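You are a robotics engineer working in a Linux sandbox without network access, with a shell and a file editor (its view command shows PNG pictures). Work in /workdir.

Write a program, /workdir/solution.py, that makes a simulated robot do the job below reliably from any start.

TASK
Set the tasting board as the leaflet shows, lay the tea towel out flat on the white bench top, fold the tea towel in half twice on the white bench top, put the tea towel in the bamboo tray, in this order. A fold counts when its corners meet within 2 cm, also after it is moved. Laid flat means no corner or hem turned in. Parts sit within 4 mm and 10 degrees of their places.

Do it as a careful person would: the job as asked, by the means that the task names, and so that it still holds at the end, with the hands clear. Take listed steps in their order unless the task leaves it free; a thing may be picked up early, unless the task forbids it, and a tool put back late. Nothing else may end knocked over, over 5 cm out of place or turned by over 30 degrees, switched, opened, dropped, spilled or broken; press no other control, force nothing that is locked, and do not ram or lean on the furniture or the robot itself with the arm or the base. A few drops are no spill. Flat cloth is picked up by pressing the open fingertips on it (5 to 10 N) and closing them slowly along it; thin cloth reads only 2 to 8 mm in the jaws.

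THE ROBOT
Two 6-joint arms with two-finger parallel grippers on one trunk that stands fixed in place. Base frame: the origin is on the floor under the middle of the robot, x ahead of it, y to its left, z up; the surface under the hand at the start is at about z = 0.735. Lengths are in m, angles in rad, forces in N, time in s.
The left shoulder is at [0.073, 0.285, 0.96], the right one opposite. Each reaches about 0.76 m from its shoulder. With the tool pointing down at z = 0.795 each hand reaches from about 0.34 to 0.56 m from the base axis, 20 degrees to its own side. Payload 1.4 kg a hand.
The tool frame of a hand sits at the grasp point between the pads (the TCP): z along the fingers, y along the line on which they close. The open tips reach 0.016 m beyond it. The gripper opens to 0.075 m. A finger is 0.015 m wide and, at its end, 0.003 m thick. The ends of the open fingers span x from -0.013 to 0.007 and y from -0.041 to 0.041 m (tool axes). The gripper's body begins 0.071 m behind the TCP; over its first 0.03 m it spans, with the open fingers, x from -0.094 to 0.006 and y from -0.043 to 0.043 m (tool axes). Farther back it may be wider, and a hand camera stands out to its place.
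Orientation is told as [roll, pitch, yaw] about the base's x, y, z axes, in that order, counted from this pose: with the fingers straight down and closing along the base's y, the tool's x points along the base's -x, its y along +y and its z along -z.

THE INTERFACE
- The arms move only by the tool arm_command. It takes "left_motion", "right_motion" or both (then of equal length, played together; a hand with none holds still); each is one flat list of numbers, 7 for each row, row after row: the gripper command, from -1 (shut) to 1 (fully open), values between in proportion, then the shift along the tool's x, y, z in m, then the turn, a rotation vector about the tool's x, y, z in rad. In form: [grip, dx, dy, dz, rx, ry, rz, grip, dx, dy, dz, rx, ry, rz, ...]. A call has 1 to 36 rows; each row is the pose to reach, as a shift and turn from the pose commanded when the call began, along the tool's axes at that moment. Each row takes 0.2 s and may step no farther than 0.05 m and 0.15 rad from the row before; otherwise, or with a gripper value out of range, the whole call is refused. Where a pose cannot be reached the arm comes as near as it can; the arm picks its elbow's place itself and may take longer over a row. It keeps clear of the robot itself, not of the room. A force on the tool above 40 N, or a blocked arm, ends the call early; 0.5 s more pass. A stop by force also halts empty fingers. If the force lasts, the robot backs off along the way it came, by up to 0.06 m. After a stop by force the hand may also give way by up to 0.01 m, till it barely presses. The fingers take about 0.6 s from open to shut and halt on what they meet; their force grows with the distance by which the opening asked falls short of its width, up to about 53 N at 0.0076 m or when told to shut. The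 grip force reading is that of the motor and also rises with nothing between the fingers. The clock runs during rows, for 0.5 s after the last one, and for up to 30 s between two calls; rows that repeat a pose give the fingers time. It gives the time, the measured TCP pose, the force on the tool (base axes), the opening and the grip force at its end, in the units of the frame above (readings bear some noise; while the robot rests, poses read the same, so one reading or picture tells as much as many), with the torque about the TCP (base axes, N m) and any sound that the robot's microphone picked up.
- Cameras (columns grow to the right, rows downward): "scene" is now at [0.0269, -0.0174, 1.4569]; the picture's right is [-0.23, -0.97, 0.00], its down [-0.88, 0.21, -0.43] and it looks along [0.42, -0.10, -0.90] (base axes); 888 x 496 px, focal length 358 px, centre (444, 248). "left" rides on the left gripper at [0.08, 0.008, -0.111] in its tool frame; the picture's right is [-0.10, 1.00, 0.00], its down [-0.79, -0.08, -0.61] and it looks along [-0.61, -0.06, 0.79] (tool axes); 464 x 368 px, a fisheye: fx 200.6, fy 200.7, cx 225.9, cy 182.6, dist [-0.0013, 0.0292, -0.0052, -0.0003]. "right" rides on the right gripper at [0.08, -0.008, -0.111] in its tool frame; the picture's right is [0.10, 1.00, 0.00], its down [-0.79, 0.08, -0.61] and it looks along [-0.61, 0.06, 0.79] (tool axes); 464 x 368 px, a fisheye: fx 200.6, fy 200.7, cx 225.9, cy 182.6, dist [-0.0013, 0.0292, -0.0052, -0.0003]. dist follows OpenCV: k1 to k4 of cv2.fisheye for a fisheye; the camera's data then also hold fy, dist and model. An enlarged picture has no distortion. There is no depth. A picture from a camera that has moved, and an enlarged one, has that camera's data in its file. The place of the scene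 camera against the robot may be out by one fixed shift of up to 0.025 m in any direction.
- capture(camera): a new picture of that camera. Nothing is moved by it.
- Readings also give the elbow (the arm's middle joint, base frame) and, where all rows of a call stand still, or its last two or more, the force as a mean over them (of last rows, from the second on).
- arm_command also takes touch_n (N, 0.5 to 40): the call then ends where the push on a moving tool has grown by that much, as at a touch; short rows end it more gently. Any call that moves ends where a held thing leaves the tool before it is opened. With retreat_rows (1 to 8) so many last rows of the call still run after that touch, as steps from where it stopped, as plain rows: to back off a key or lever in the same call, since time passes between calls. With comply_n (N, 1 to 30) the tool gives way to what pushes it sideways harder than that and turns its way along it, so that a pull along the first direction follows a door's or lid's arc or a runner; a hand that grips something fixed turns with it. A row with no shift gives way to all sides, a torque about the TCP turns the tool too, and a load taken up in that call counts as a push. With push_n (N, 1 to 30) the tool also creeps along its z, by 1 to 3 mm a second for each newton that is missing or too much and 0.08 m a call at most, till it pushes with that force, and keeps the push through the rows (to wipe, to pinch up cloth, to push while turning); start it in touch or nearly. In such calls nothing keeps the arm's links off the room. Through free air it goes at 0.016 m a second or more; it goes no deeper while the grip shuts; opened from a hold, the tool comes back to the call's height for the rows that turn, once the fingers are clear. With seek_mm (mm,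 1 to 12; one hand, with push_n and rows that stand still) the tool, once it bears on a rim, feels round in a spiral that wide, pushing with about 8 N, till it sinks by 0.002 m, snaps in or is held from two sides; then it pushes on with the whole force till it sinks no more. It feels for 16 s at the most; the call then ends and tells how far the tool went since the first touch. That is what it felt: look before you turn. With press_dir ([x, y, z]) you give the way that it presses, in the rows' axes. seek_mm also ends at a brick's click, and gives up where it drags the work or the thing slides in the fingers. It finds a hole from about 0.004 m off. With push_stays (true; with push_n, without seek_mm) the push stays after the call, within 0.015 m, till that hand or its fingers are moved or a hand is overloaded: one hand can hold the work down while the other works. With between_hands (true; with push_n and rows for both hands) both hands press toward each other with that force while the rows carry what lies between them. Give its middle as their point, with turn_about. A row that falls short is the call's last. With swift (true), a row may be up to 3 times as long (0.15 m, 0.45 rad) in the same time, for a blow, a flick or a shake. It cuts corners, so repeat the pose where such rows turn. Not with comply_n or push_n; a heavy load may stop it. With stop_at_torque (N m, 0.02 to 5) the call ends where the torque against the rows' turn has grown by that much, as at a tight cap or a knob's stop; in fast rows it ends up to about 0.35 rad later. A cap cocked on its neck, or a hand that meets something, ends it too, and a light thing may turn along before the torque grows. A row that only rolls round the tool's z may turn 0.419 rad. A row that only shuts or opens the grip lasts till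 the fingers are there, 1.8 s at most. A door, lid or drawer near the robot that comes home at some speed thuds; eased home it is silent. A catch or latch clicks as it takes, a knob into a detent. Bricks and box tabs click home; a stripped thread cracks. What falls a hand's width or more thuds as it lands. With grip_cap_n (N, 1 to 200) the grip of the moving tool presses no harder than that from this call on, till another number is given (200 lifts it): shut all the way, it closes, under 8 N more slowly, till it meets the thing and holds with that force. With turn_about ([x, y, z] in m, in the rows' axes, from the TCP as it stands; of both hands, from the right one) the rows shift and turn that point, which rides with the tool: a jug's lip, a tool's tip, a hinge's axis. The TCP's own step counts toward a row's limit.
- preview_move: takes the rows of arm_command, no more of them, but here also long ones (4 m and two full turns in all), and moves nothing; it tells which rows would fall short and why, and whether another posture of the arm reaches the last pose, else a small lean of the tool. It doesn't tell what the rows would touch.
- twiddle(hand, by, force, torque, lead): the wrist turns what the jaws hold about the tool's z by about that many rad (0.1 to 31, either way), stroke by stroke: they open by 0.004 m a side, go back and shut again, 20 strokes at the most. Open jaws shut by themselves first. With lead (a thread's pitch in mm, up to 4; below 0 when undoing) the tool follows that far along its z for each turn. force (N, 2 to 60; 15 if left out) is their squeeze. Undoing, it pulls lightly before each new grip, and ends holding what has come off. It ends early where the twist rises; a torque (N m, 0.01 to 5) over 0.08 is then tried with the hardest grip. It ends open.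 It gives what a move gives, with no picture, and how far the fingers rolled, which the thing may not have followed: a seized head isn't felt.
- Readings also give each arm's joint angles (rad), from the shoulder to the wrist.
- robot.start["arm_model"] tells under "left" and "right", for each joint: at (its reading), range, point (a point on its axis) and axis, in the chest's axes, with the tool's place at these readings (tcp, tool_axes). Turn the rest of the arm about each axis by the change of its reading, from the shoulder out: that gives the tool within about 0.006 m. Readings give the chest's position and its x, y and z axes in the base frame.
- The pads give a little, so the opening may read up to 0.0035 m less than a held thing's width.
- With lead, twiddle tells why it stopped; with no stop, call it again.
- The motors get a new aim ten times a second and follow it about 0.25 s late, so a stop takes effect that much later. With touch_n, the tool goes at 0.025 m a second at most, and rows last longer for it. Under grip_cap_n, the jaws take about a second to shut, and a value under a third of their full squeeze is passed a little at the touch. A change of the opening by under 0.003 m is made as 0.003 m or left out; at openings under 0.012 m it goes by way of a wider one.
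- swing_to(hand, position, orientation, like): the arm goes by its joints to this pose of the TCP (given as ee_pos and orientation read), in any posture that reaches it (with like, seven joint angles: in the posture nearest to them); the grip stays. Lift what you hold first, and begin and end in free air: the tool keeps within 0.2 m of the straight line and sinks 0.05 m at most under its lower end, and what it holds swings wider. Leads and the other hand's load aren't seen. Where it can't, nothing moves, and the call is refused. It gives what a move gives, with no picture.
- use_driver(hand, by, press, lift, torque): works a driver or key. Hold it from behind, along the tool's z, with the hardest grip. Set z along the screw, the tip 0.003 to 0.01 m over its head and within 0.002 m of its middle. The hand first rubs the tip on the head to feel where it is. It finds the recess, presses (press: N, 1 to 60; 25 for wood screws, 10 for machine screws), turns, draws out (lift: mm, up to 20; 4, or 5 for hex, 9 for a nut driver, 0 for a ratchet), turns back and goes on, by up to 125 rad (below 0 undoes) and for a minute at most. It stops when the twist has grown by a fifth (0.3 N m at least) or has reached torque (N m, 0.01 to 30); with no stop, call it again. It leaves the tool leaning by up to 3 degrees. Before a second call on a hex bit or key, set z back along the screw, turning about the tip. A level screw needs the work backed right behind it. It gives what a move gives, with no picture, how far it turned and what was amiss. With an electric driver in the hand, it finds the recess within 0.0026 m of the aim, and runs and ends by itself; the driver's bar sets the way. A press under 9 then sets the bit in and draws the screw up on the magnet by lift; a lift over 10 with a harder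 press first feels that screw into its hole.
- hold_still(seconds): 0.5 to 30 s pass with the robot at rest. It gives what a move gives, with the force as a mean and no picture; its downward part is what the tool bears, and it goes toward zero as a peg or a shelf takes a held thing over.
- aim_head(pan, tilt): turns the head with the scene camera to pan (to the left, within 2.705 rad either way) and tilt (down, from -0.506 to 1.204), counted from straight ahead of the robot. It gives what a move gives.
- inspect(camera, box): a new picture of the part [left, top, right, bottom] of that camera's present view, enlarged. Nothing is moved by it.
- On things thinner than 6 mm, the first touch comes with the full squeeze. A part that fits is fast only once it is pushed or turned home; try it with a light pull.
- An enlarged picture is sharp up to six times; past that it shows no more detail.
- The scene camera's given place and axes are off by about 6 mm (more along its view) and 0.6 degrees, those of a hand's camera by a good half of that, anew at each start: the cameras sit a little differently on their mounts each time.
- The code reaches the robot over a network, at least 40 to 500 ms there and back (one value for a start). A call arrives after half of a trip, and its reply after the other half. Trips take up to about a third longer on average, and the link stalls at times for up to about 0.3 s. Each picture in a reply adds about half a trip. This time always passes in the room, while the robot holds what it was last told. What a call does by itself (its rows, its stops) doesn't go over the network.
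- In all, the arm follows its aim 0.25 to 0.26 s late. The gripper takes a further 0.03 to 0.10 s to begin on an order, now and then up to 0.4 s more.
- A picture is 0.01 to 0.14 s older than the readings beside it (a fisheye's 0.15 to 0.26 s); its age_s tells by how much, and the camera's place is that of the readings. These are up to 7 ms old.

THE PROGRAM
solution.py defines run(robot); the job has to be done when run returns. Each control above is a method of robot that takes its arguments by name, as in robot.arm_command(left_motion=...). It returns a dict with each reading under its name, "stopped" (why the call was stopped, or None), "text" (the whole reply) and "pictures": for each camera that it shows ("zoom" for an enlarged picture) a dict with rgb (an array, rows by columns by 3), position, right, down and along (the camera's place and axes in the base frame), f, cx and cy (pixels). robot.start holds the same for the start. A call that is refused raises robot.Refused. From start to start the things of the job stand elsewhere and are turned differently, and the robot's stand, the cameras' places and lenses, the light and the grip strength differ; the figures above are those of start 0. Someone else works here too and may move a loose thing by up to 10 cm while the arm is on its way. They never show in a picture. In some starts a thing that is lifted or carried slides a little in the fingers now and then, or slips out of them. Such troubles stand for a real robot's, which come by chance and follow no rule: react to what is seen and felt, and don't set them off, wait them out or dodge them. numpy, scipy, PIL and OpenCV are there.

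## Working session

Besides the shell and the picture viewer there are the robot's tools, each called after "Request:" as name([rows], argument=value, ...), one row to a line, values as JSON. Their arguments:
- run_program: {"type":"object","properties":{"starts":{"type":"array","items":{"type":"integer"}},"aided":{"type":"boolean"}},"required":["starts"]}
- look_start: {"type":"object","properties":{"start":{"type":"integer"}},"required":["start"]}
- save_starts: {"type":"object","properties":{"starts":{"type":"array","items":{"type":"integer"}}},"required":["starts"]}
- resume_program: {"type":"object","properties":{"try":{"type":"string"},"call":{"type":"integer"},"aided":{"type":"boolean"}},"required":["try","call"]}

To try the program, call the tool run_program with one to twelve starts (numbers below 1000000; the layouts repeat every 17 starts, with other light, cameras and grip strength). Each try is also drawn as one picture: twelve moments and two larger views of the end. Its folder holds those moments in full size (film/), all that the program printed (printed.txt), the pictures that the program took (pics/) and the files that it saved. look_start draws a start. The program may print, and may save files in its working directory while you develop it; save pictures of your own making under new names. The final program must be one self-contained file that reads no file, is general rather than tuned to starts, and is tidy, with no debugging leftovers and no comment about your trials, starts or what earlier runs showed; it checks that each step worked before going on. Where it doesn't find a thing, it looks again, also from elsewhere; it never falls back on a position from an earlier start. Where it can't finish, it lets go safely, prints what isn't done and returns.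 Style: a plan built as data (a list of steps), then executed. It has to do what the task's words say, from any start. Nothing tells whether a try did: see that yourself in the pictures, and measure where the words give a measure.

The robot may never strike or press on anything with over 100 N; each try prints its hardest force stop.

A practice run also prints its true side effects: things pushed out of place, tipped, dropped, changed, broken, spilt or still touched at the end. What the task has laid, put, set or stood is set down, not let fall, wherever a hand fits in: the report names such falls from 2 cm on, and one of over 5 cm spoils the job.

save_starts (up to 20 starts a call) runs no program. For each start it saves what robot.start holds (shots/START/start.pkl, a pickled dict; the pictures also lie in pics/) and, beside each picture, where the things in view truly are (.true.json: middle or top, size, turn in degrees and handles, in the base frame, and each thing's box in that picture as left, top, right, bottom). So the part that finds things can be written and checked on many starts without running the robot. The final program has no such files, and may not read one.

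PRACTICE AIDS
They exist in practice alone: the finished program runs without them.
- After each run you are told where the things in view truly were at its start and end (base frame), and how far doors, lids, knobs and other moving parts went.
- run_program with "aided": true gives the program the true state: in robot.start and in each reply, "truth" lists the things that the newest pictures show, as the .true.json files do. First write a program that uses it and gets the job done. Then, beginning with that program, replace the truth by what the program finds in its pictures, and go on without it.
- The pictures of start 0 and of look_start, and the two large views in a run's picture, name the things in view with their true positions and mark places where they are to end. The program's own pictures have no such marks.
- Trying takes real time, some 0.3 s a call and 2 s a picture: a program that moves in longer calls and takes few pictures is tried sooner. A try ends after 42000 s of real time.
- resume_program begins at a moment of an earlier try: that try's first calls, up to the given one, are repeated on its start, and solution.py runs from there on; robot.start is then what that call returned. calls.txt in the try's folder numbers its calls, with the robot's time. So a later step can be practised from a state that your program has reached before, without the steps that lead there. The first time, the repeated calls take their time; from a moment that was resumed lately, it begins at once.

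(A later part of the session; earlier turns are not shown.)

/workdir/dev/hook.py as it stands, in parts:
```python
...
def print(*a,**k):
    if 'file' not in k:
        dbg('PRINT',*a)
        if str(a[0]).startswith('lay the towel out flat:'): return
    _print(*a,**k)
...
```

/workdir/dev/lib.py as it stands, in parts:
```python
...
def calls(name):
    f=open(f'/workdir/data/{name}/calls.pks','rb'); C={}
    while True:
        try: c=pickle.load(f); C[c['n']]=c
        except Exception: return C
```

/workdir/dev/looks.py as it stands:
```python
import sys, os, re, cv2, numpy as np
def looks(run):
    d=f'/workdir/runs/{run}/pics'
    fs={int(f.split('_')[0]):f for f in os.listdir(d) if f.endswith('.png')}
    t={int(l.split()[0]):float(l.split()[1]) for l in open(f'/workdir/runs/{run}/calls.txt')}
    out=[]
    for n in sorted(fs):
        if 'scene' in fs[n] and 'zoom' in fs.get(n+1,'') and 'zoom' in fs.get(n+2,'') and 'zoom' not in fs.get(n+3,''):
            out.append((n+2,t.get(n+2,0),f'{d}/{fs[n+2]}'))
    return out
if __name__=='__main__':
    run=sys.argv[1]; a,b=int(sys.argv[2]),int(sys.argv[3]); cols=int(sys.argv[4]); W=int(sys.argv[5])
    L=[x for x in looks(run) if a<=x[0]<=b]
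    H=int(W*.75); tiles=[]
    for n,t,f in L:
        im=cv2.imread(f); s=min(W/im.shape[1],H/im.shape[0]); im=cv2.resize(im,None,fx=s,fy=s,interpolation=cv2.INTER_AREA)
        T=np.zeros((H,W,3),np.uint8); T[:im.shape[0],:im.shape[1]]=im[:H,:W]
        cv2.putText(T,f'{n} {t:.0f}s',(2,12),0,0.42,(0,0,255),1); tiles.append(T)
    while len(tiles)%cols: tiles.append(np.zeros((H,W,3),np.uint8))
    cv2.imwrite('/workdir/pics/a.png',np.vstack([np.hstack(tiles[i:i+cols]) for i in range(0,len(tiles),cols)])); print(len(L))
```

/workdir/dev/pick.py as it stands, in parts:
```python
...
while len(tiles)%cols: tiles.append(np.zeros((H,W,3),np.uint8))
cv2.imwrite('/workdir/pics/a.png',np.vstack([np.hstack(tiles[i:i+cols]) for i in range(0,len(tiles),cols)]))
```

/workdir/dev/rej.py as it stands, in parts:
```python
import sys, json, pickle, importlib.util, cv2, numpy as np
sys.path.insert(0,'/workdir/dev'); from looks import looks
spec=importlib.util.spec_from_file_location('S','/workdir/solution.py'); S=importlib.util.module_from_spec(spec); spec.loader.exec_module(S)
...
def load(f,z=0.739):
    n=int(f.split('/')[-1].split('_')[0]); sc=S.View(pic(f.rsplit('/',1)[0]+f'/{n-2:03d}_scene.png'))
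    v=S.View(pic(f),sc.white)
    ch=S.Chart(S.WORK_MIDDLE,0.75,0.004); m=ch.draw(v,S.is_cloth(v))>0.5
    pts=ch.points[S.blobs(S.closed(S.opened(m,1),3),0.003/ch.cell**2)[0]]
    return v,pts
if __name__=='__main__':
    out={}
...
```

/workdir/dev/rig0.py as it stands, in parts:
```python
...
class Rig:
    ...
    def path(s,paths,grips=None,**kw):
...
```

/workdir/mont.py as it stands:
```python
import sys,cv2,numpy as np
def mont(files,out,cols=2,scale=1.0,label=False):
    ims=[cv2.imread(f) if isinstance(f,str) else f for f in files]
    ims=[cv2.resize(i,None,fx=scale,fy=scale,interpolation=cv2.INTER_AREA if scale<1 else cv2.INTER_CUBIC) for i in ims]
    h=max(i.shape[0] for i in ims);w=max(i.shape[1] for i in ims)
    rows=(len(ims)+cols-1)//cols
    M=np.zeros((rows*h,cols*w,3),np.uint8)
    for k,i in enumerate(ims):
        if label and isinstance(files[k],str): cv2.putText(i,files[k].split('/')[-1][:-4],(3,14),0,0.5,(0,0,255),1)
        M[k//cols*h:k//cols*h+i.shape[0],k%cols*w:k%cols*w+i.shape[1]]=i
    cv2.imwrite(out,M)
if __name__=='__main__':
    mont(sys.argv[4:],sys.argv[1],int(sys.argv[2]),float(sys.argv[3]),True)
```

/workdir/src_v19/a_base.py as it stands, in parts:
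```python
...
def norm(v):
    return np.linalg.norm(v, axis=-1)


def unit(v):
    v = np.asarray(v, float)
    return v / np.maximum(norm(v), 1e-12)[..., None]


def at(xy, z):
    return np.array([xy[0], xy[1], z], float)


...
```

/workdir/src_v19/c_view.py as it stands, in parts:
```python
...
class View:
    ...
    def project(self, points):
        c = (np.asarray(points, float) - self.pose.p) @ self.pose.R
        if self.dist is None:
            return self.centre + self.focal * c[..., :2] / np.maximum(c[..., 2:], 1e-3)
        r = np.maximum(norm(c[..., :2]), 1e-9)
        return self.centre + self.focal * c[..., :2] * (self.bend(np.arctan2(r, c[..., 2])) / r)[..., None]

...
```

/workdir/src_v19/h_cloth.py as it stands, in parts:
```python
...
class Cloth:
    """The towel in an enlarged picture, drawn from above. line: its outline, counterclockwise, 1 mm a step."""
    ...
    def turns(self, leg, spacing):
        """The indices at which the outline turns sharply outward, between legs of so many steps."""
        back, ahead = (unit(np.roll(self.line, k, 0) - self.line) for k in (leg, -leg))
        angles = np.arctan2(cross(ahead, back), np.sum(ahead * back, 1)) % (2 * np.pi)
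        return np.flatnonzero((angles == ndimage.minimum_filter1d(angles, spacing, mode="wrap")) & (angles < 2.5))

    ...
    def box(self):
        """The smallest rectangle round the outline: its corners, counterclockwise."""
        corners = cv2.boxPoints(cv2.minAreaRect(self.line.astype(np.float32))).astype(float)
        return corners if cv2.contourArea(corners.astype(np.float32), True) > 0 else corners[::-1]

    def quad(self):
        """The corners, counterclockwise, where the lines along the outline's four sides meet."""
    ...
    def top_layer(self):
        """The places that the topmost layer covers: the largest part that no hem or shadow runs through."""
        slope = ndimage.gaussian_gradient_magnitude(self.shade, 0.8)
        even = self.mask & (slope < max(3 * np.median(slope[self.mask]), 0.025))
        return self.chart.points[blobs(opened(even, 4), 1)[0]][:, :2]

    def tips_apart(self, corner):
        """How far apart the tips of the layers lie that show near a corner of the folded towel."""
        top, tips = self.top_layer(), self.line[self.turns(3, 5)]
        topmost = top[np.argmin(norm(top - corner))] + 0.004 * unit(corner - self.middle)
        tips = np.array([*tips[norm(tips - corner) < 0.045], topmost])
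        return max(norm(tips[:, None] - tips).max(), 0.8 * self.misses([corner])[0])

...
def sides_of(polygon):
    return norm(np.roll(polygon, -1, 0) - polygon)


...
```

```bash
cd /workdir; cat > dev/rej2.py <<'E'
import sys; sys.path.insert(0,'/workdir/dev')
from rej import *
def tile(s,n,W=480):
    f=f'/workdir/runs/083_start{s}/pics/{n:03d}_zoom.png'; v,pts=load(f); c=S.Cloth(v,pts,0.739); q=c.quad()
    im=cv2.imread(f); top=c.top_layer()
    P=lambda p: tuple(np.round(v.project(S.at(p,0.739))).astype(int).tolist())
    for k in q:
        tips=c.line[c.turns(3,5)]; tm=top[np.argmin(S.norm(top-k))]+0.004*S.unit(k-c.middle)
        for t in tips[S.norm(tips-k)<0.045]: cv2.circle(im,P(t),3,(0,0,255),-1)
        cv2.circle(im,P(tm),3,(255,0,255),-1)
        cv2.putText(im,f'{1e3*c.tips_apart(k):.0f}',P(k+0.3*(c.middle-k)),0,0.9,(0,0,0),2)
    sides=S.sides_of(q); over=(np.sort(S.sides_of(c.box()))-0.146).max()-0.007
    cv2.putText(im,f'{s}:{n}',(130,26),0,0.9,(0,0,255),2); cv2.putText(im,f'o{1e3*over:.0f}',(130,60),0,0.9,(0,0,255),2)
    im=im[:,124:764]; return cv2.resize(im,None,fx=W/640,fy=W/640,interpolation=cv2.INTER_AREA)
if __name__=='__main__':
    T=[tile(*map(int,a.split(':'))) for a in sys.argv[1:]]
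    while len(T)%4: T.append(np.zeros_like(T[0]))
    cv2.imwrite('/workdir/pics/a.png',np.vstack([np.hstack(T[i:i+4]) for i in range(0,len(T),4)]))
E
python3 dev/rej2.py 298:2277 298:4873 298:5735 299:3326 300:4145 300:6693 303:4552 303:6273 305:936 308:1259 299:768 299:2145
```

```text
(no output)
```

View /workdir/pics/a.png

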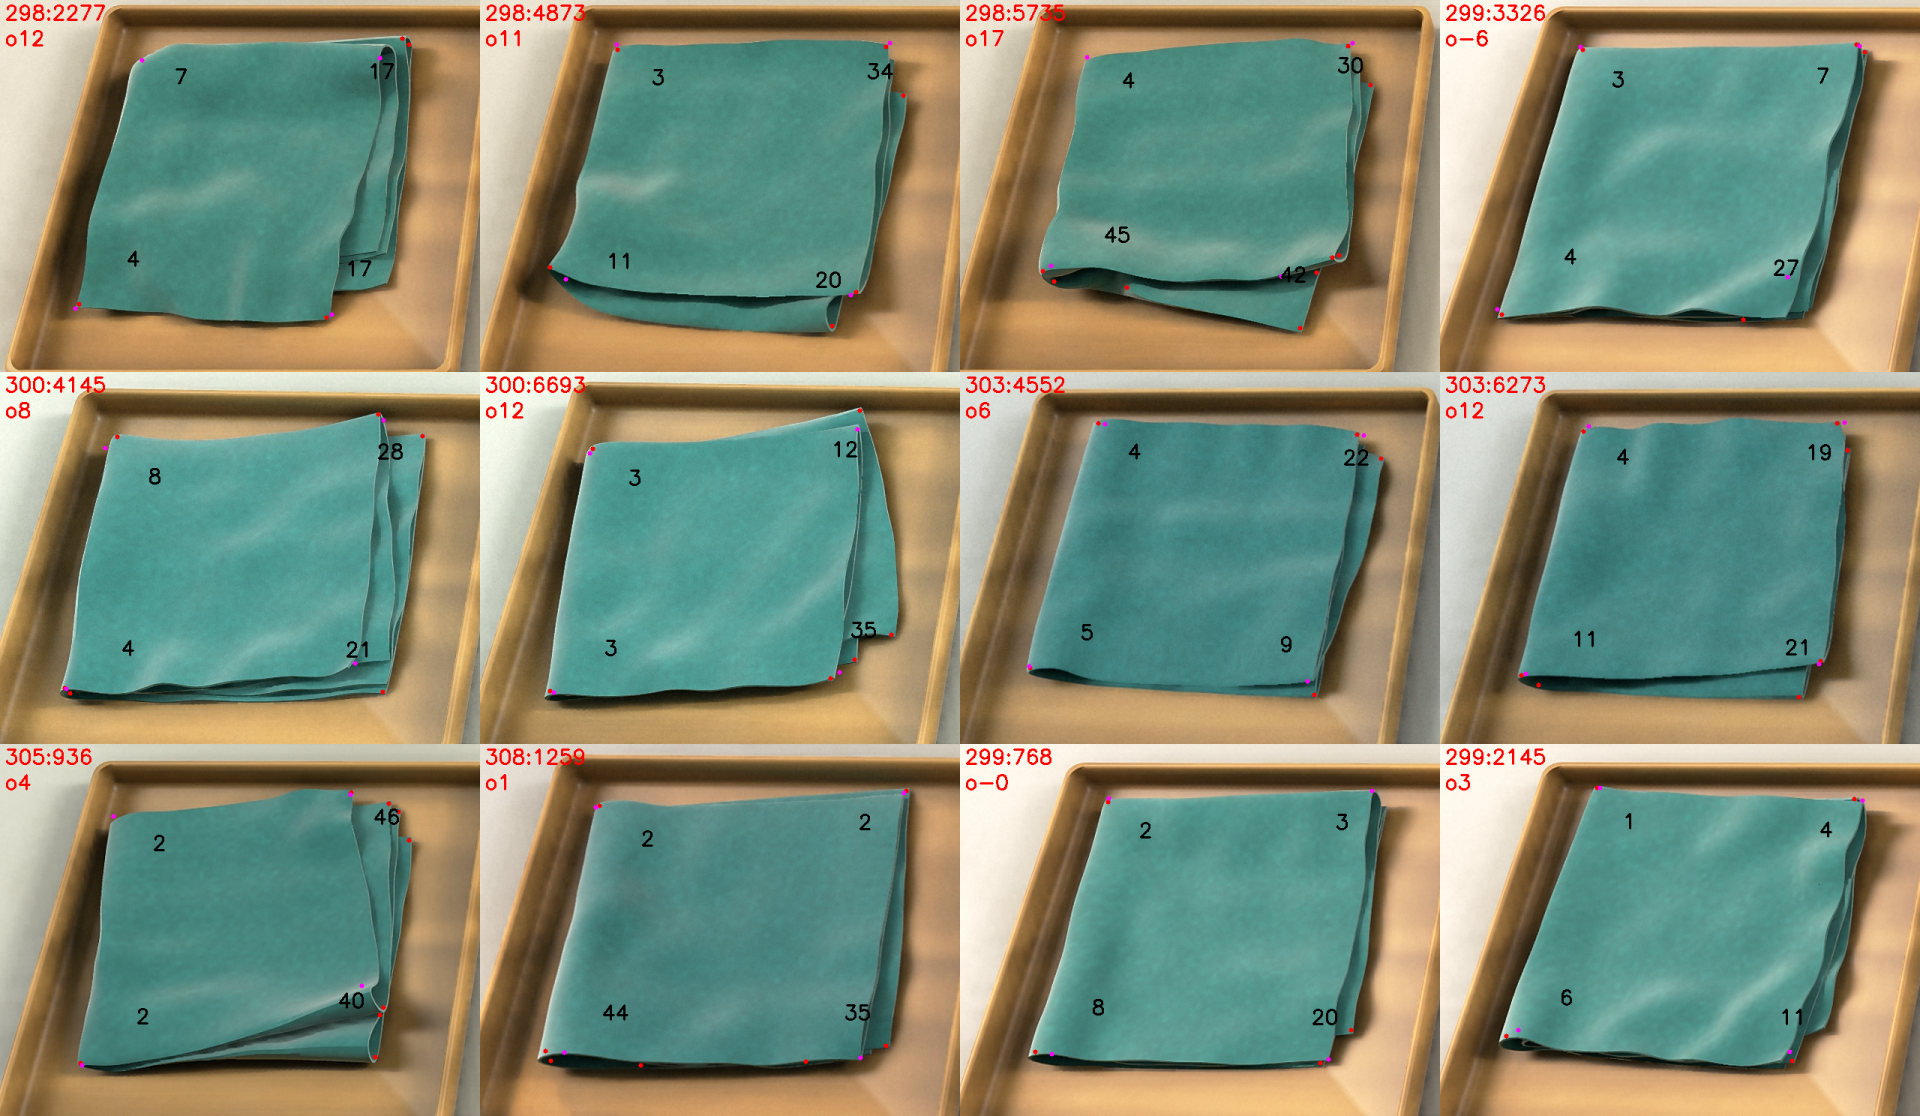

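```bash
cd /workdir; cat > dev/rej3.py <<'E'
import sys; sys.path.insert(0,'/workdir/dev')
from rej2 import *
cols=int(sys.argv[1]); W=int(sys.argv[2])
T=[tile(int(a.split(':')[0]),int(n),W) for a in sys.argv[3:] for n in a.split(':')[1].split(',')]
while len(T)%cols: T.append(np.zeros_like(T[0]))
cv2.imwrite('/workdir/pics/a.png',np.vstack([np.hstack(T[i:i+cols]) for i in range(0,len(T),cols)]))
E
python3 dev/rej3.py 6 325 298:2228,2254,2277,4828,4850,4873,5668,5712,5735 300:4100,4122,4145,6648,6670,6693 303:4507,4529,4552,6228,6250,6273 305:889,913,936 299:705,727,750,2081,2103,2127
```

```text
(no output)
```

View /workdir/pics/a.png

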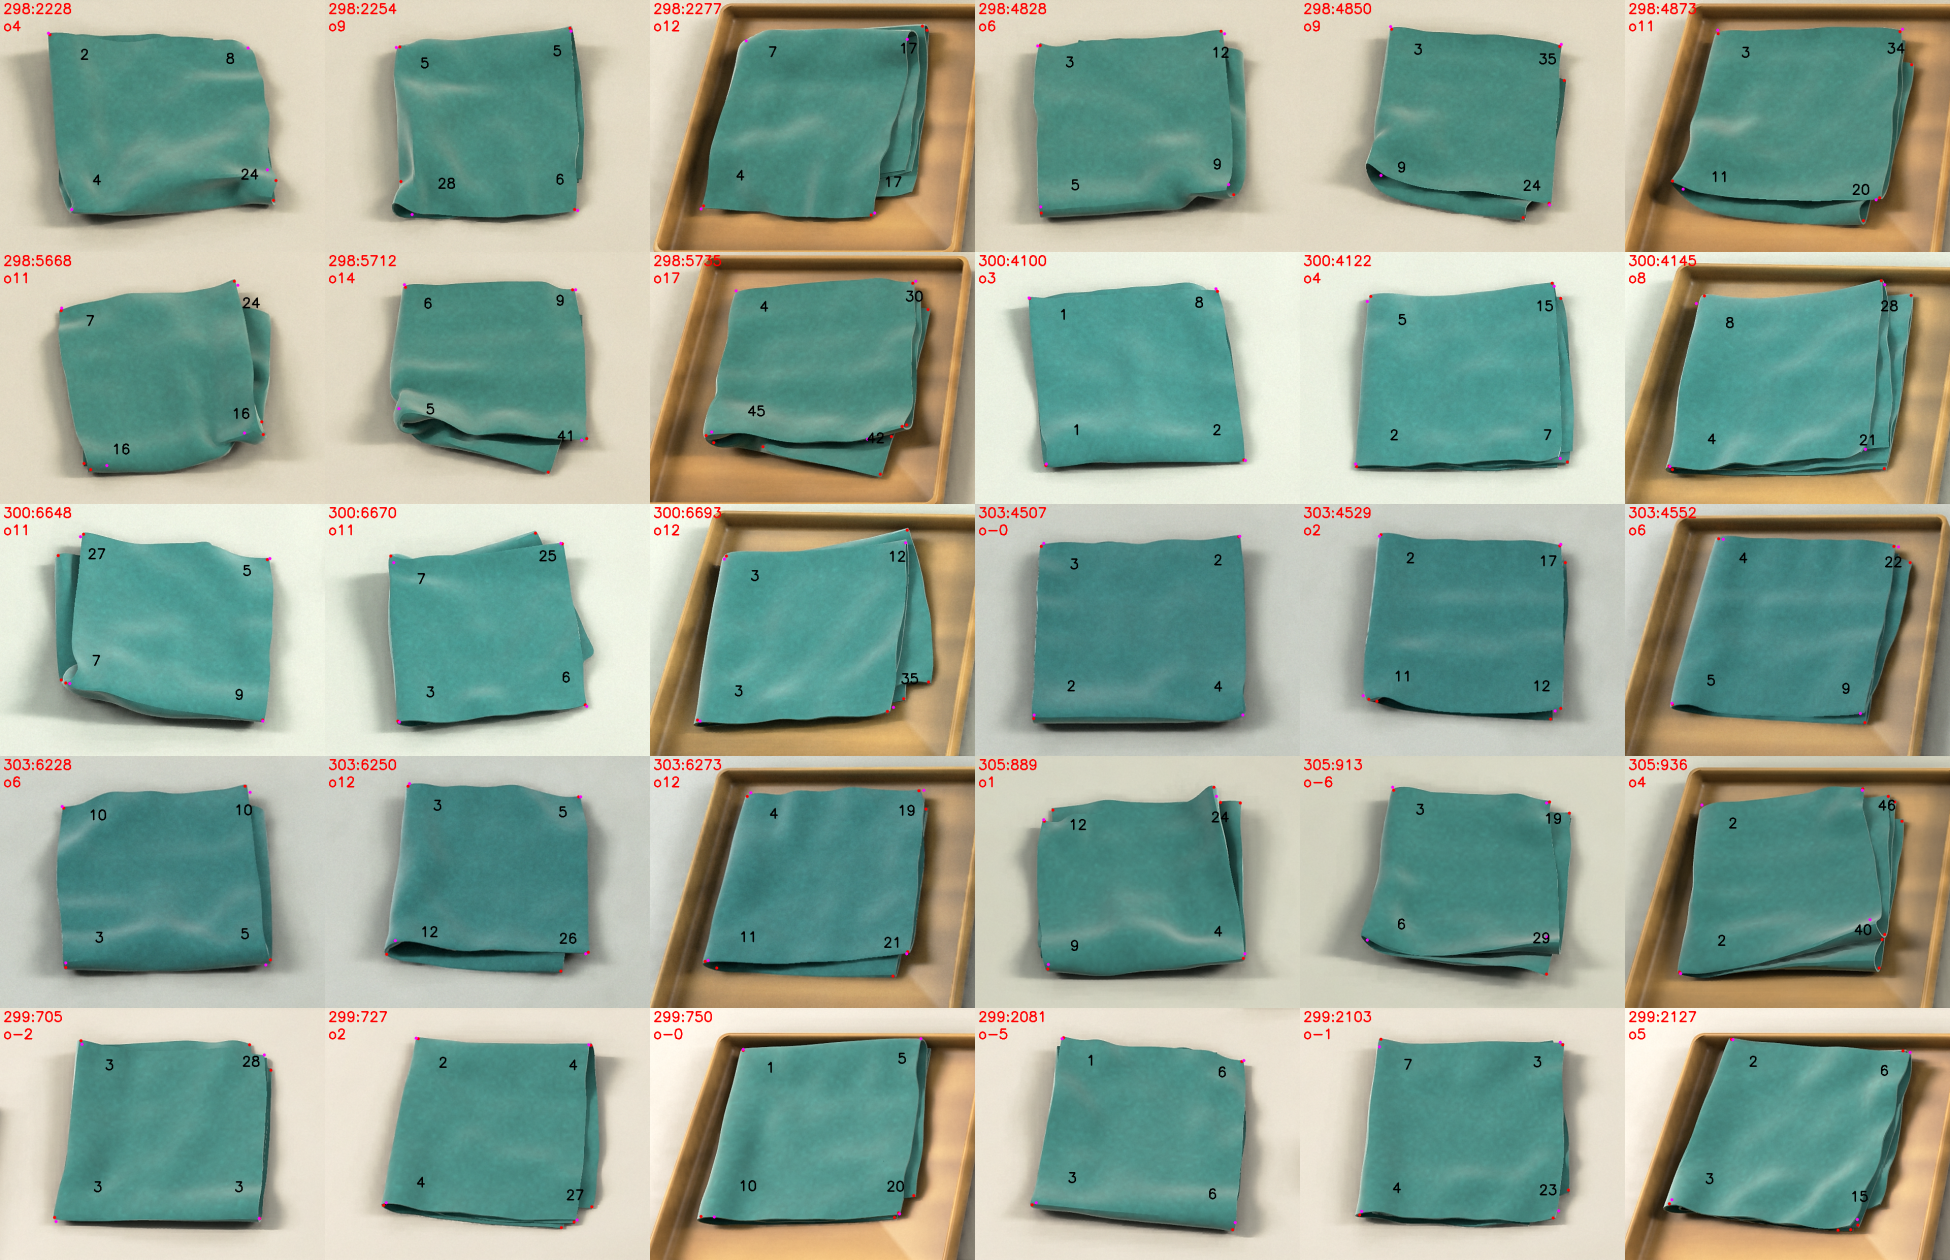

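```bash
cd /workdir; cat > dev/seq.py <<'E'
import sys
run,a,b=sys.argv[1],int(sys.argv[2]),int(sys.argv[3]); last=None; s=''
for l in open(f'/workdir/runs/{run}/calls.txt'):
    w=l.split(); n,t=int(w[0]),float(w[1])
    if a<=n<=b:
        k={'arm_command':'a','capture':'C','inspect':'Z','hold_still':'h','preview_move':'P','swing_to':'S'}[w[3]]
        s+=(f'\n[{n} {t:.0f}] ' if n%25==0 else '')+k+(f'{t-last:.1f}' if k in 'aS' else '')+(' '+' '.join(w[4:]) if w[4:] else '')+' '
    last=t
print(s)
E
python3 dev/seq.py 083_start299 3275 3600; ls runs/083_start299/pics | grep png | sort -n | awk -F_ '$1>=3326 && $1<=3612' | sed 's/.png//' | tr '\n' ' '; echo; grep -n "def arms_gap" -B32 -A14 src/d_space.py; grep -n "def way_round" -B16 -A22 src/d_space.py
```

```text
[3275 5183] Z C Z Z P a6.5 a1.5 h C a1.2 a1.9 h C a1.8 h C a3.3 a1.0 a1.2 a7.8 a1.7 a2.4 a2.0 a6.9 C 
[3300 5230] Z Z P a9.5 a2.3 h C h C a1.2 a1.9 h C a1.8 h C a2.1 h C a2.3 h C a3.3 a1.1 a1.4 
[3325 5276] a5.1 a1.2 a0.8 a0.9 a0.9 a1.2 a1.1 a0.9 a2.1 a2.3 a2.1 a2.0 a2.2 a2.1 a2.2 a3.5 a4.6 S0.9 S0.9 C Z Z P a7.4 a2.3 
[3350 5326] h C h C a1.5 a1.9 h C a1.9 a1.9 h C a1.8 h C a3.2 a1.1 a1.3 a4.4 a1.3 a4.5 a1.7 a3.1 a1.7 a2.5 
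[3375 5368] a2.5 a6.1 C Z Z P a6.2 a1.9 h C h C a1.4 a2.6 h C a2.5 h C a2.1 h C a2.0 a3.7 a1.1 
[3400 5412] a2.5 a2.1 a0.9 a1.7 a1.0 a1.9 a5.9 C Z Z P a6.2 a2.1 h C h C a1.6 a1.9 h C a1.8 h C a2.1 
[3425 5458] a1.7 a0.9 a2.0 a1.7 a3.1 a1.1 a1.3 a3.9 a0.9 a0.9 a1.4 a1.1 a3.2 a1.8 a4.9 a1.7 a2.3 a2.2 a6.9 C Z Z P a6.3 a1.7 
[3450 5510] h C h C a1.2 a1.9 h C a2.4 h C a2.7 h C a2.0 h C a3.8 a1.1 a1.3 a3.3 a1.0 a1.1 a1.2 a1.0 
[3475 5543] a1.2 a3.1 a1.7 a3.4 a1.8 a2.4 a1.7 a5.3 C Z Z P a6.5 a1.7 h C h C a1.5 a1.9 Z a1.9 Z a1.2 a1.9 
[3500 5584] Z a1.9 Z a2.1 Z a2.0 Z a2.1 Z a3.2 a1.1 a1.3 a3.4 a0.9 a1.1 a3.3 a1.7 a3.2 a1.8 a2.3 a2.2 a6.5 C Z Z 
[3525 5628] P P P P a5.6 a1.9 h C h C a1.4 Z h C a2.0 a0.9 Z h C a2.0 a3.0 a3.3 a2.3 a6.4 C 
[3550 5664] Z Z C Z Z C Z Z C Z Z P a7.4 a1.9 h C h C a1.2 Z a2.0 a1.1 Z a2.1 a2.7 
[3575 5696] a2.2 a1.9 a7.7 C Z Z P a6.3 a1.7 h C a1.2 a1.9 Z a2.1 Z a1.8 Z a1.2 a2.0 a1.5 a1.6 a1.1 a1.4 a1.2 
[3600 5736] a1.3 
3326_zoom 3327_scene 3328_zoom 3329_zoom 3334_left 3338_left 3341_left 3350_scene 3351_zoom 3352_zoom 3357_right 3359_left 3363_right 3366_right 3369_left 3372_left 3395_scene 3396_zoom 3397_zoom 3402_right 3404_left 3408_right 3412_left 3415_left 3428_scene 3429_zoom 3430_zoom 3435_right 3437_left 3441_right 3444_right 3447_left 3458_scene 3459_zoom 3460_zoom 3465_left 3467_right 3471_left 3474_left 3495_scene 3496_zoom 3497_zoom 3502_left 3504_right 3508_left 3511_left 3514_right 3517_right 3534_scene 3535_zoom 3536_zoom 3541_right 3543_left 3546_zoom 3548_zoom 3551_zoom 3553_zoom 3555_zoom 3557_zoom 3559_zoom 3573_scene 3574_zoom 3575_zoom 3583_left 3585_right 3587_zoom 3589_left 3592_zoom 3594_right 3600_scene 3601_zoom 3602_zoom 3603_scene 3604_zoom 3605_zoom 3606_scene 3607_zoom 3608_zoom 3609_scene 3610_zoom 3611_zoom 
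20-def robot_mask(rig, view):
21-    """The part of a picture that the robot's base, arms and hands take up."""
22-    cube = np.array(list(itertools.product((-1, 1), repeat=3)))
23-    clouds = [cube * [0.165, 0.43, 0.05] + [0, 0, 0.8]]
24-    for hand in SIDES:
25-        tool, joints, _ = arm_at(hand, joints_for(hand, rig.reading(hand)))
26-        links = [*joints[1:5], tool([-0.044, 0, -0.09])]
27-        clouds += [np.concatenate([a + 0.045 * cube, b + 0.045 * cube]) for a, b in zip(links, links[1:])]
28-        clouds += [tool(ball[:3] + ball[3] * cube) for ball in hand_balls(rig.width(hand))]
29-    return view.covered(clouds, 2)
30-
31-
32-class Room:
33-    """Blocks to keep clear of."""
34-
35-    def __init__(self, blocks):
36-        self.blocks = list(blocks)
37-        self.middles = np.array([block.pose.p[:2] for block in self.blocks]).reshape(-1, 1, 2)
38-        self.axes = np.array([block.pose.R[:2, :2] for block in self.blocks]).reshape(-1, 2, 2)
39-        self.halves = np.array([block.half for block in self.blocks]).reshape(-1, 1, 2)
40-        self.radii, self.tops = np.array([block[2:] for block in self.blocks]).reshape(-1, 2).T[..., None]
41-
42-    def distance(self, points):
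43-        outside = np.abs((points[:, :2] - self.middles) @ self.axes) - self.halves
44-        beside = norm(np.maximum(outside, 0)) + np.minimum(outside.max(-1), 0) - self.radii
45-        return np.maximum(beside, points[:, 2] - self.tops).min(0, initial=1.0)
46-
47-    def gap(self, tool, balls):
48-        """The least distance of balls that ride on the tool."""
49-        return (self.distance(tool(balls[:, :3])) - balls[:, 3]).min()
50-
51-
52:def arms_gap(poses, balls):
53-    """How much room to spare the two hands, and the forearms behind them, leave each other in these poses."""
54-    gaps = []
55-    for cloud, margin in ((balls, 0.03), (HULL, 0.016)):
56-        left, right = (poses[hand](cloud[:, :3]) for hand in SIDES)
57-        gaps.append((norm(left[:, None] - right) - cloud[:, 3:] - cloud[:, 3]).min() - margin)
58-    left, right = (np.linspace(*arm_at(hand, joints_for(hand, poses[hand]))[1][[2, 4]], 7) for hand in SIDES)
59-    return min(*gaps, norm(left[:, None] - right).min() - 0.15)
60-
61-
62-def facing_out(hand, point):
63-    """The heading from a shoulder to a point."""
64-    return bearing(np.asarray(point)[:2] - shoulder(hand)[:2])
65-
66-
63-    """The heading from a shoulder to a point."""
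64-    return bearing(np.asarray(point)[:2] - shoulder(hand)[:2])
65-
66-
67-def tool_yaw(pose):
68-    return wrap(bearing(pose.R[:, 1]) - np.pi / 2)
69-
70-
71-def drawn_in(rig, hand, pose, least=0.2):
72-    """The pose, brought toward the shoulder, or else away from the robot, as far as it takes for the arm to reach it."""
73-    out = at(heading(facing_out(hand, pose.p)), 0)
74-    shifts = [*np.outer(np.arange(0, 0.2, 0.005), -out), *np.outer(np.arange(0.01, 0.1, 0.01), [1, 0, 0]),
75-              *np.outer(np.arange(0.02, 0.2, 0.02), out)]
76-    return next((pose.shifted(by) for by in shifts if rig.slack(hand, pose.shifted(by)) > least), pose)
77-
78-
79:def way_round(rig, hand, a, b):
80-    """Poses from a to b round the shoulder, with the wrist turning the way that it can."""
81-    ends = []
82-    for pose in (a, b):
83-        out = facing_out(hand, pose.p)
84-        ends.append([out, norm((pose.p - shoulder(hand))[:2]), wrap(tool_yaw(pose) - out), pose.p[2]])
85-    ends = np.array(ends)
86-    tilts = [Pose(np.zeros(3), rot(-UP * tool_yaw(pose)) @ pose.R) for pose in (a, b)]
87-    count = max(2, math.ceil(norm(b.p - a.p) / 0.028), math.ceil(norm(rotvec(a.R.T @ b.R)) / 0.1),
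88-                math.ceil(abs(ends[1, 2] - ends[0, 2]) / 0.2))
89-    way = []
90-    for share in np.arange(1, count) / count:
91-        out, radius, turn, z = ends[0] + share * (ends[1] - ends[0])
92-        place = at(shoulder(hand)[:2] + radius * heading(out), z)
93-        way.append(drawn_in(rig, hand, Pose(place, rot(UP * (out + turn)) @ tilts[0].toward(tilts[1], share).R), 0.05))
94-    return way + [b]
95-
96-
97-def way_over(rig, hand, b, balls, room, spare=0.014):
98-    """The lowest way that rises from where the hand is, keeps clear of the room and ends straight over b."""
99-    a = rig.pose(hand)
100-    for z in np.arange(max(a.p[2], b.p[2]), max(a.p[2], b.p[2]) + 0.2, 0.005):
101-        up, over = (drawn_in(rig, hand, pose.at_height(z), 0.02) for pose in (a, b))
```

```bash
cd /workdir; cat dev/mock.py | head -120; sed -n 1,19p src/d_space.py; python3 dev/looks.py 083_start305 930 1500 8 220; python3 dev/seq.py 083_start305 920 1130; grep -l "other arm" runs/0[678]*/printed.txt | while read f; do echo "$f $(grep -c 'other arm' $f)"; done
```

```text
"""kinematic dry run of the towel steps on synthetic towels"""
import lib
from t16 import *
import json,time
exec(open('x2.py').read().split('class TimeUp')[0]); lib.V=V
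exec(open('mockbot.py').read())
if __name__=='__main__':
    lib.dbg=lambda *a:None
    heap=synth(np.array([[0.36,-0.1],[0.5,-0.12],[0.53,0.02],[0.47,0.13],[0.35,0.1]]))
    for s in [int(a) for a in sys.argv[1:]]:
        rb,job=setup(s%17)
        if s%17==14: job.leaflet=None
        job.park(); job.place=P=choose_place(job); print(s,P.p[:2].round(2),end=' ')
        h=TOWEL_SIDE/2; rect=lambda x0,x1,y0,y1:P(lifted([[x0,y0],[x1,y0],[x1,y1],[x0,y1]],0))[:,:2]
        def lay(c): job.park(); lay_out(job,c,choose_corners(job,c,0.048,0),INSET)
        def over(c,f=turn_over,d=INSET):
            job.park(); p=hem_pinches(job,c,c.square(P.yaw))
            if not p[0]: raise Trouble('no hem')
            f(job,c,*p)
        def strokes(c,near):
            sq=c.square(P.yaw,near); out=''
            for g in c.gaps(sq):
                if flaw(g)>1: job.park(); out+='y' if stroke(job,c,sq,g) else 'N'
            if 'N' in out: raise Trouble(out)
        def shake(c,cr,l): job.park(); job.creases=[(np.array(w),1) for w in cr]; shake_out(job,c,l)
        if os.environ.get('HEAP'):
            trial('heap',rb,lay,heap); trial('shake',rb,shake,heap,[],2); w=into_tray(job)
            for e in (1,-1):
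                trial('shT',rb,shake,synth(job.tray.p[:2]+SQUARE@np.array([w,across(w)])*h/2),[w,e*across(w)],8)
                trial('shP',rb,shake,synth(rect(-h/2,h/2,-h/2,h/2)),[[-1,0],[0,e]],2)
        rb.verbose=len(sys.argv)==2; trial('over',rb,over,synth(rect(-h,h,-h,h))); trial('hemlay',rb,over,synth(rect(-h,h,-h,h)),lay_out,0.024); cl=P.p[0]-0.26-h
        flat=synth(rect(-h,h,-h,h)); ir=lib.iron; N=[0]
        def ironed(job,c,g,l=1):
            r=rb.rows; ir(job,c,g,l); N[0]+=rb.rows-r>40
        lib.iron=ironed
        for k in range(4): job.park(); trial('i%d'%k,rb,ironed,job,flat,flat.gaps(flat.square(P.yaw))[k])
        print('n',N[0],end=' '); N[0]=0
        L={'c':flat}; pl=choose_lay; sl=slide_towel
        def laid(w): way=L['way']; g=L['p'][-1].point+way*0.02; u=across(way[:2]); return synth(np.array([g[:2]-b*way[:2]+e*w*u for b,e in ((0,-1),(0,1),(h,1),(h,-1))]))
        def spy(job,fold,p,w,way,turn,goals): L['p']=pl(job,fold,p,w,way,turn,goals); L['way']=way; L['pin']=p; L['c']=laid(w/2); return L['p']
        lib.choose_lay=spy
        def spy2(job,c,l,turn,goal):
            f=job.folds[-1]; sl(job,c,l,turn,goal); t=wrap(bearing(job.folds[-1])-bearing(f)); sh=t/turn if abs(turn)>1e-3 else 1; print('s%.1f'%t,end=' ')
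            L['c']=synth(c.middle+sh*(goal-c.middle)+(lifted(c.box()-c.middle,0)@rot(UP*t).T)[:,:2])
        lib.slide_towel=spy2
        lib.look_at_towel=lambda job,l=1:(job.park(),L['c'])[1]
        def show(): print(L['p'][-1].point[:2].round(2),*['%.2f'%x for x,_ in held_poses(job,rb.room,L['pin'],L['p'][-1]).values()],end=' ')
        if rb.verbose: lib.dbg=lambda *a:a[0] in('slide','crease pinches','lengthwise') and print('\n',*a)
        job.curled_end=(1,-1)[s//17%2]
        for sg in(1,-1):
            L['c']=synth(P(lifted(SQUARE*h@np.array([[1,0.02*sg],[0.02*sg,1]]),0))[:,:2]); trial('sq',rb,pull_square,job); print(int(rb.rows>40),end=' ')
        L['c']=flat; trial('f1',rb,fold_once,job)
        if job.folds:
            show(); trial('iron',rb,iron_corners,job); print(N[0],end=' '); trial('turn',rb,turn_lengthwise,job); trial('f2',rb,fold_again,job)
        if len(job.folds)==2:
            show(); trial('iron',rb,iron_corners,job); print(N[0],end=' '); trial('turn',rb,turn_to_tray,job); job.misses['left']=int(os.environ.get('MISS',0)); trial('chk',rb,check_corners,job); trial('tray',rb,put_in_tray,job)
        lib.choose_lay=pl; lib.slide_towel=sl; lib.iron=ir; print()
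# ---------------------------------------------------------------- room for the hands

# An upright block from the bench to its top, with its corners rounded by a radius that adds to its size.
Block = namedtuple("Block", "pose half radius top")
ROBOT_BLOCKS = [Block(upright([-0.04, 0, 0]), np.array([0.2, 0.425]), 0.0, 0.85),
                *(Block(upright(shoulder(hand)), np.zeros(2), 0.08, 1.05) for hand in SIDES)]


def hand_balls(opening):
    """Balls (x, y, z, radius) in the tool's axes that stand for the fingers, the gripper and its camera."""
    balls = [(x, side * (opening / 2 + 0.002 + 0.06 * back), TIP - 0.003 - back, 0.003 + 0.06 * back)
             for side in (-1, 1) for back in (0.0, 0.01, 0.02, 0.032, 0.044, 0.056)
             for x in np.linspace(0.003, -0.005 - back, 2 + int(back / 0.012))]
    balls += [(x, side * (opening / 2 + 0.004), -0.047, 0.009) for side in (-1, 1) for x in (-0.072, -0.087)]
    balls += [(x, y, -0.085, 0.016) for x in (-0.08, -0.044, -0.008) for y in (-0.03, 0.0, 0.03)]
    balls += [(-0.044, 0, -0.125, 0.04), (-0.044, 0, -0.175, 0.05), (0.08, 0, -0.111, 0.018), (0.035, 0, -0.135, 0.012)]
    return np.array(balls)


17
a2.1 h C a2.8 a2.1 
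[925 1507] a3.3 a1.3 a1.4 a3.7 a1.3 a3.3 a2.0 a3.3 a1.1 a1.0 a1.0 a1.0 a1.0 a1.3 a1.3 a0.9 a1.3 a1.9 a1.1 a1.8 a5.4 S1.1 S1.1 C Z 
[950 1547] Z P a8.0 a2.1 h C h C a1.9 a2.0 a2.6 a2.6 a2.4 a3.3 a1.2 a1.6 a4.2 a1.3 a5.1 a1.9 a1.4 a3.3 a1.8 a1.1 a2.1 
[975 1604] a1.0 a1.3 a1.3 a6.1 S1.2 S1.1 C Z Z P a6.8 a1.9 h C h C a1.8 a2.1 h C a2.2 h C a2.2 a1.9 
[1000 1647] a3.4 a1.2 a1.6 a3.6 a1.1 a1.3 a1.3 a1.3 a1.3 a1.3 a3.2 a2.0 a3.5 a1.9 a2.6 a2.1 a6.7 C Z Z P a5.9 a2.0 h C 
[1025 1697] h C a1.5 a2.1 h C a2.1 h C a2.3 h C a2.1 h C a3.5 a1.2 a1.4 a3.6 a1.1 a1.2 a3.4 a1.8 a3.4 a1.7 
[1050 1740] a2.6 a1.9 a5.5 C Z Z P a7.1 a2.0 h C a1.5 a2.0 Z a2.4 Z a2.6 Z a2.0 a1.9 a1.5 a1.7 a1.2 a1.6 a1.4 
[1075 1784] a1.5 a1.4 a1.1 a1.3 a1.5 a1.3 a1.6 a1.5 a1.5 a1.2 a1.6 a2.2 a7.9 C Z Z P a7.5 a2.1 h C h C a1.5 a2.0 
[1100 1828] Z h C a2.0 Z h C a2.8 Z a2.3 Z h C a2.2 Z a2.1 Z h C a3.6 a1.2 a1.3 a5.5 a1.3 a1.3 
[1125 1867] a3.5 a1.9 a3.3 a1.5 a1.3 a2.1 
runs/083_start299/printed.txt 8
runs/083_start303/printed.txt 1
runs/083_start305/printed.txt 2
```

View /workdir/pics/a.png

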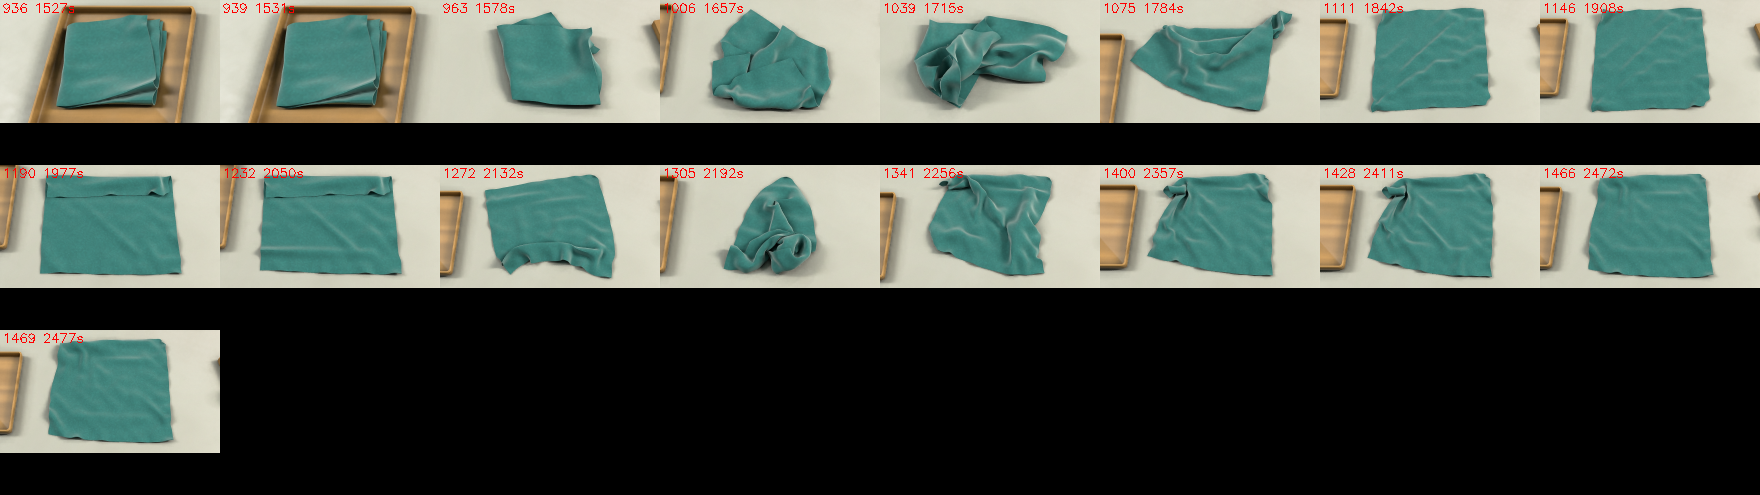

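```bash
cd /workdir; cat dev/mockbot.py; cat dev/t16.py | head -30; cat dev/lib.py | head -30; grep -n "other arm\|blocked\|passed its limit" runs/083_start30[238]/printed.txt | cut -c1-210
```

```text
class Robot:
    class Refused(Exception): pass
    def __init__(s,st):
        s.start={k:v for k,v in st.items() if k!='pictures'}; s.st=dict(s.start); s.worst=9; s.rows=0; s.gap=1; s.room=None; s.clear=1
        s.P={h:Rig(s).reading(h) for h in SIDES}
    def preview_move(s,**k): return dict(text='')
    def hold_still(s,**k): return dict(s.st,stopped=None,text='')
    def arm_command(s,**k):
        rows={}; where=[f.name for f in __import__('traceback').extract_stack() if f.name not in('move','play','call','_c','arm_command','trial','<module>','push_on','haul')][-2:]
        for h in SIDES:
            if h+'_motion' not in k: continue
            R=np.reshape(k[h+'_motion'],(-1,7)); assert len(R)<=36; P0=s.P[h]; last=P0; rows[h]=[]
            for r in R:
                P=P0@Pose(r[1:4],rot(r[4:])); m=3 if k.get('swift') else 1; assert norm(P.p-last.p)<0.0501*m and norm(rotvec(last.R.T@P.R))<0.1501*m; last=P; A=P; P=P.shifted(UP*max(BENCH_Z+0.001-tips_of(P)[2],0)); rows[h].append(A)
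                w=min(slack(h,P),body_gap(h,A)/0.015)
                if w<s.worst: s.worst=w; s.swhere=(h[0],P.p.round(2).tolist(),*where)
                if s.room:
                    B=hand_balls(max((r[0]+1)/2*.075,0.002)); g=s.room.gap(P,B)
                    if g<s.clear: s.clear=g; s.where=(h[0],P.p.round(2).tolist(),int(np.argmin([Room([b]).gap(P,B) for b in s.room.blocks])),*where)
            s.P[h]=A; s.st[h+'_ee_pos']=P.p; s.st[h+'_orientation']=Rotation.from_matrix(P.R@TOOL_DOWN).as_euler('xyz'); s.st[h+'_gripper_width']=max((r[0]+1)/2*.075,0.004)
            s.st[h+"_contact_force"]=[0,0,0]; s.st[h+'_joint angles']=np.insert(joints_for(h,P),2,0)
        s.rows+=len(R)
        if k.get('swift') and 0: h='left'; print('swift',[round(float(norm(b.p-a.p)),3) for a,b in zip(rows[h],rows[h][1:])],[round(float(P.R[2,2]),2) for P in rows[h]])
        for i in range(0,len(R),2):
            g=arms_gap({h:rows[h][i] if h in rows else s.P[h] for h in SIDES},hand_balls(0.02))
            if g<s.gap: s.gap=g; s.gwhere=where+[np.round([rows[h][i].p if h in rows else s.P[h].p for h in SIDES],2).tolist(),[round((rows[h][i] if h in rows else s.P[h]).R[2,2],2) for h in SIDES]]
        return dict(s.st,stopped=None,text='')
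def synth(poly):
    mid=np.mean(poly,0); pic=dict(position=[*mid,1.5],right=[0,-1,0],down=[-1,0,0],along=[0,0,-1],f=900,cx=300,cy=300,rgb=np.full((600,600,3),200,np.uint8))
    v=View(pic,np.full(3,200.)); cv2.fillPoly(pic['rgb'],[np.round(v.project(lifted(poly,BENCH_Z))).astype(np.int32)],(70,140,138)); return Cloth(View(pic,np.full(3,200.)),lifted(poly,BENCH_Z))
def setup(s):
    st=pickle.load(open(f'/workdir/shots/{s}/start.pkl','rb')); rb=Robot(st); job=Job(rb)
    T={t['name']:t for t in json.load(open(glob.glob(f'/workdir/shots/{s}/pics/*scene*.true.json')[0]))['things']}
    b=T['white bench top']; job.bench=upright(b['top'],np.radians(b['yaw']+90)); b=T['tasting board']; job.board=upright(at(b['centre'],BOARD_Z),np.radians(b['yaw']))
    job.tray=upright(at(job.bench([-0.16,0.335,0]),BENCH_Z),job.bench.yaw); job.placed={x.name:x.place for x in SEATS}
    job.leaflet=find_leaflet(View(st['pictures']['scene']),job.bench,job.board) if s!=14 else None; job.offsets={h:[np.zeros(3)] for h in SIDES}; job.twists={h:[np.zeros(3)] for h in SIDES}; job.survey=job.park; job.hand_view=lambda h:None
    rb.room=Room(job.blocks(tray_open=True)); return rb,job
lib.sight_cloth=lib.sight_close=lambda *a:None
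def trial(name,rb,f,*a):
    rb.worst,rb.gap,rb.clear,rb.rows=9,1,1,0; t=time.time()
    try: f(*a); r=''
    except Trouble as x: r=str(x)
    bad=[f'slack {rb.worst:.2f} {rb.swhere}']*int(rb.worst<-0.1) if rb.worst<9 else []
    if rb.clear<0.002: bad.append(f'clear {rb.clear*1e3:.0f} {rb.where}')
    if rb.gap<0: bad.append(f'gap {rb.gap*1e3:.0f} {rb.gwhere}')
    print(name+('['+' '.join(bad+[r]).replace("'",'')+']' if bad or r else ''),end=' ')
_hang=lib.hang_up
def _h(job,c,p):
    t,a=_hang(job,c,p); return t,0.25
lib.hang_up=_h
lib.wind_up=lambda *a:np.zeros(6); lib.JOINT_DRAG=lib.JOINT_DRAG*0.001
from lib import *
def cloth_of(v):
    px=np.argwhere(blobs(opened(is_cloth(v),2),100)[0])[::20,::-1]
    return Cloth(v,v.on_level(px,BENCH_Z))
def draw(c,C=None,label='',size=380,view=None):
    im=np.clip(c.chart.draw(view,view.rgb)[...,::-1]*250,0,255).astype(np.uint8); n=im.shape[0]; k=size/n
    im=np.ascontiguousarray(cv2.resize(im,(size,size),interpolation=cv2.INTER_AREA if k<1 else cv2.INTER_LINEAR).transpose(1,0,2)[::-1,::-1])
    px=lambda p:(size-1-c.chart.cells(p)*k)[...,::-1]
    for q in c.corners():
        u=px(q.point).astype(int); col=(0,0,255) if q.trust>0.4 else (255,0,0)
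        cv2.circle(im,tuple(u.tolist()),2,col,-1)
        if q.trust>0.08: cv2.putText(im,f'{q.trust*100:.0f}',(int(u[0])+4,int(u[1])-4),0,.45,col,1)
    if C is not None:
        for i,u in enumerate(px(np.array(C)).astype(int)): cv2.putText(im,'abcd'[i],(int(u[0])-4,int(u[1])+4),0,.5,(0,200,255),2)
    cv2.putText(im,label,(3,14),0,.45,(0,0,0),1); return im,px
def towel_truth(e):
    t=[x for x in e['truth'] or [] if x['name']=='tea towel' and 'own_corners' in x]; return t[0] if t else None
if __name__=='__main__':
    ims=[]
    for run in ['010_start2','010_start5','010_start16']:
        V=views(run); L=[int(l.split()[0]) for l in open(f'/workdir/runs/{run}/dbg.txt') if 'TRUE look' in l]
        for k in L[:2]:
            v=view_of(V[k]); ims.append(draw(cloth_of(v),towel_truth(V[k])['own_corners'],f'{run} {k}',310,v)[0])
    for d in sorted(glob.glob('/workdir/runs/008_*')):
        L=pickle.load(open(d+'/log.pkl','rb')); w=L and View(L[0]['pic']).white
        for e in L[1:]:
            if e['cam']!='scene' and 'zoom' not in e['cam']: continue
            v=View(e['pic'],w)
            if is_cloth(v).mean()>0.15 and not is_cloth(v)[:,0].any():
                ims.append(draw(cloth_of(v),towel_truth(e)['own_corners'],d[-7:],310,v)[0]); break
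import glob as _g
def dbg(*a): print('   #',*[np.round(x,4) if isinstance(x,(float,np.ndarray,np.floating)) else x for x in a])
for _f in sorted(_g.glob('/workdir/src/*.py')):
    exec(compile(open(_f).read(),_f,'exec'))
import pickle,sys,glob
sys.path.insert(0,'/workdir')
from mont import mont
np.set_printoptions(precision=4,suppress=True,linewidth=170)
def bgr(v): return np.clip(v.rgb[...,::-1]*200,0,255).astype(np.uint8).copy()
def dots(im,uv,c=(0,0,255),r=1):
    for p in np.asarray(uv).reshape(-1,2):
        if np.all(np.abs(p)<5000): cv2.circle(im,(int(round(p[0]*16)),int(round(p[1]*16))),int(r*16),c,-1,cv2.LINE_AA,4)
    return im
def tr(e,name): return [t for t in e['truth'] if t['name']==name and 'centre' in t]
class _Lazy(dict):
    def __getitem__(s,k): return pickle.load(open(dict.__getitem__(s,k),'rb'))
    def items(s): return ((k,s[k]) for k in s)
def views(run):
    d=glob.glob(f'/workdir/data/{run}')
    if d: return _Lazy(sorted((int(f.split('/')[-1][:-4]),f) for f in glob.glob(d[0]+'/*.pkl')))
    V=pickle.load(open(glob.glob(f'/workdir/runs/{run}')[0]+'/views.pkl','rb')); return {e['n']:e for e in V}
def view_of(e):
    p=dict(e['pic']); p['rgb']=cv2.imdecode(p['rgb'],-1); v=View(p,e['white']); v.pose=Pose(*e['pose']); return v
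def calls(name):
    f=open(f'/workdir/data/{name}/calls.pks','rb'); C={}
    while True:
        try: c=pickle.load(f); C[c['n']]=c
        except Exception: return C
runs/083_start302/printed.txt:9:lay the towel out flat: stopped in row 2 (right hand): the force on the tool passed its limit at 44 N (the readings are from after the stop); the commanded pose is now the measur
runs/083_start303/printed.txt:1:lay the towel out flat: stopped in row 2 (left hand): the force on the tool passed its limit at 52 N (the readings are from after the stop); the commanded pose is now the measure
runs/083_start303/printed.txt:2:lay the towel out flat: stopped in row 3 (left hand): the arm was blocked (arm near the other arm); the commanded pose is now the measured one
runs/083_start303/printed.txt:12:lay the towel out flat: stopped in row 5 (left hand): the force on the tool passed its limit at 44 N (the readings are from after the stop); the commanded pose is now the measur
runs/083_start303/printed.txt:16:lay the towel out flat: stopped in row 2 (right hand): the force on the tool passed its limit at 58 N (the readings are from after the stop); the commanded pose is now the measu
runs/083_start303/printed.txt:26:lay the towel out flat: stopped in row 5 (left hand): the force on the tool passed its limit at 41 N (the readings are from after the stop); the commanded pose is now the measur
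runs/083_start308/printed.txt:1:lay the towel out flat: stopped in row 5 (right hand): the force on the tool passed its limit at 51 N (the readings are from after the stop); the commanded pose is now the measur
runs/083_start308/printed.txt:3:lay the towel out flat: stopped in row 5 (left hand): the force on the tool passed its limit at 40 N (the readings are from after the stop); the commanded pose is now the measure
```

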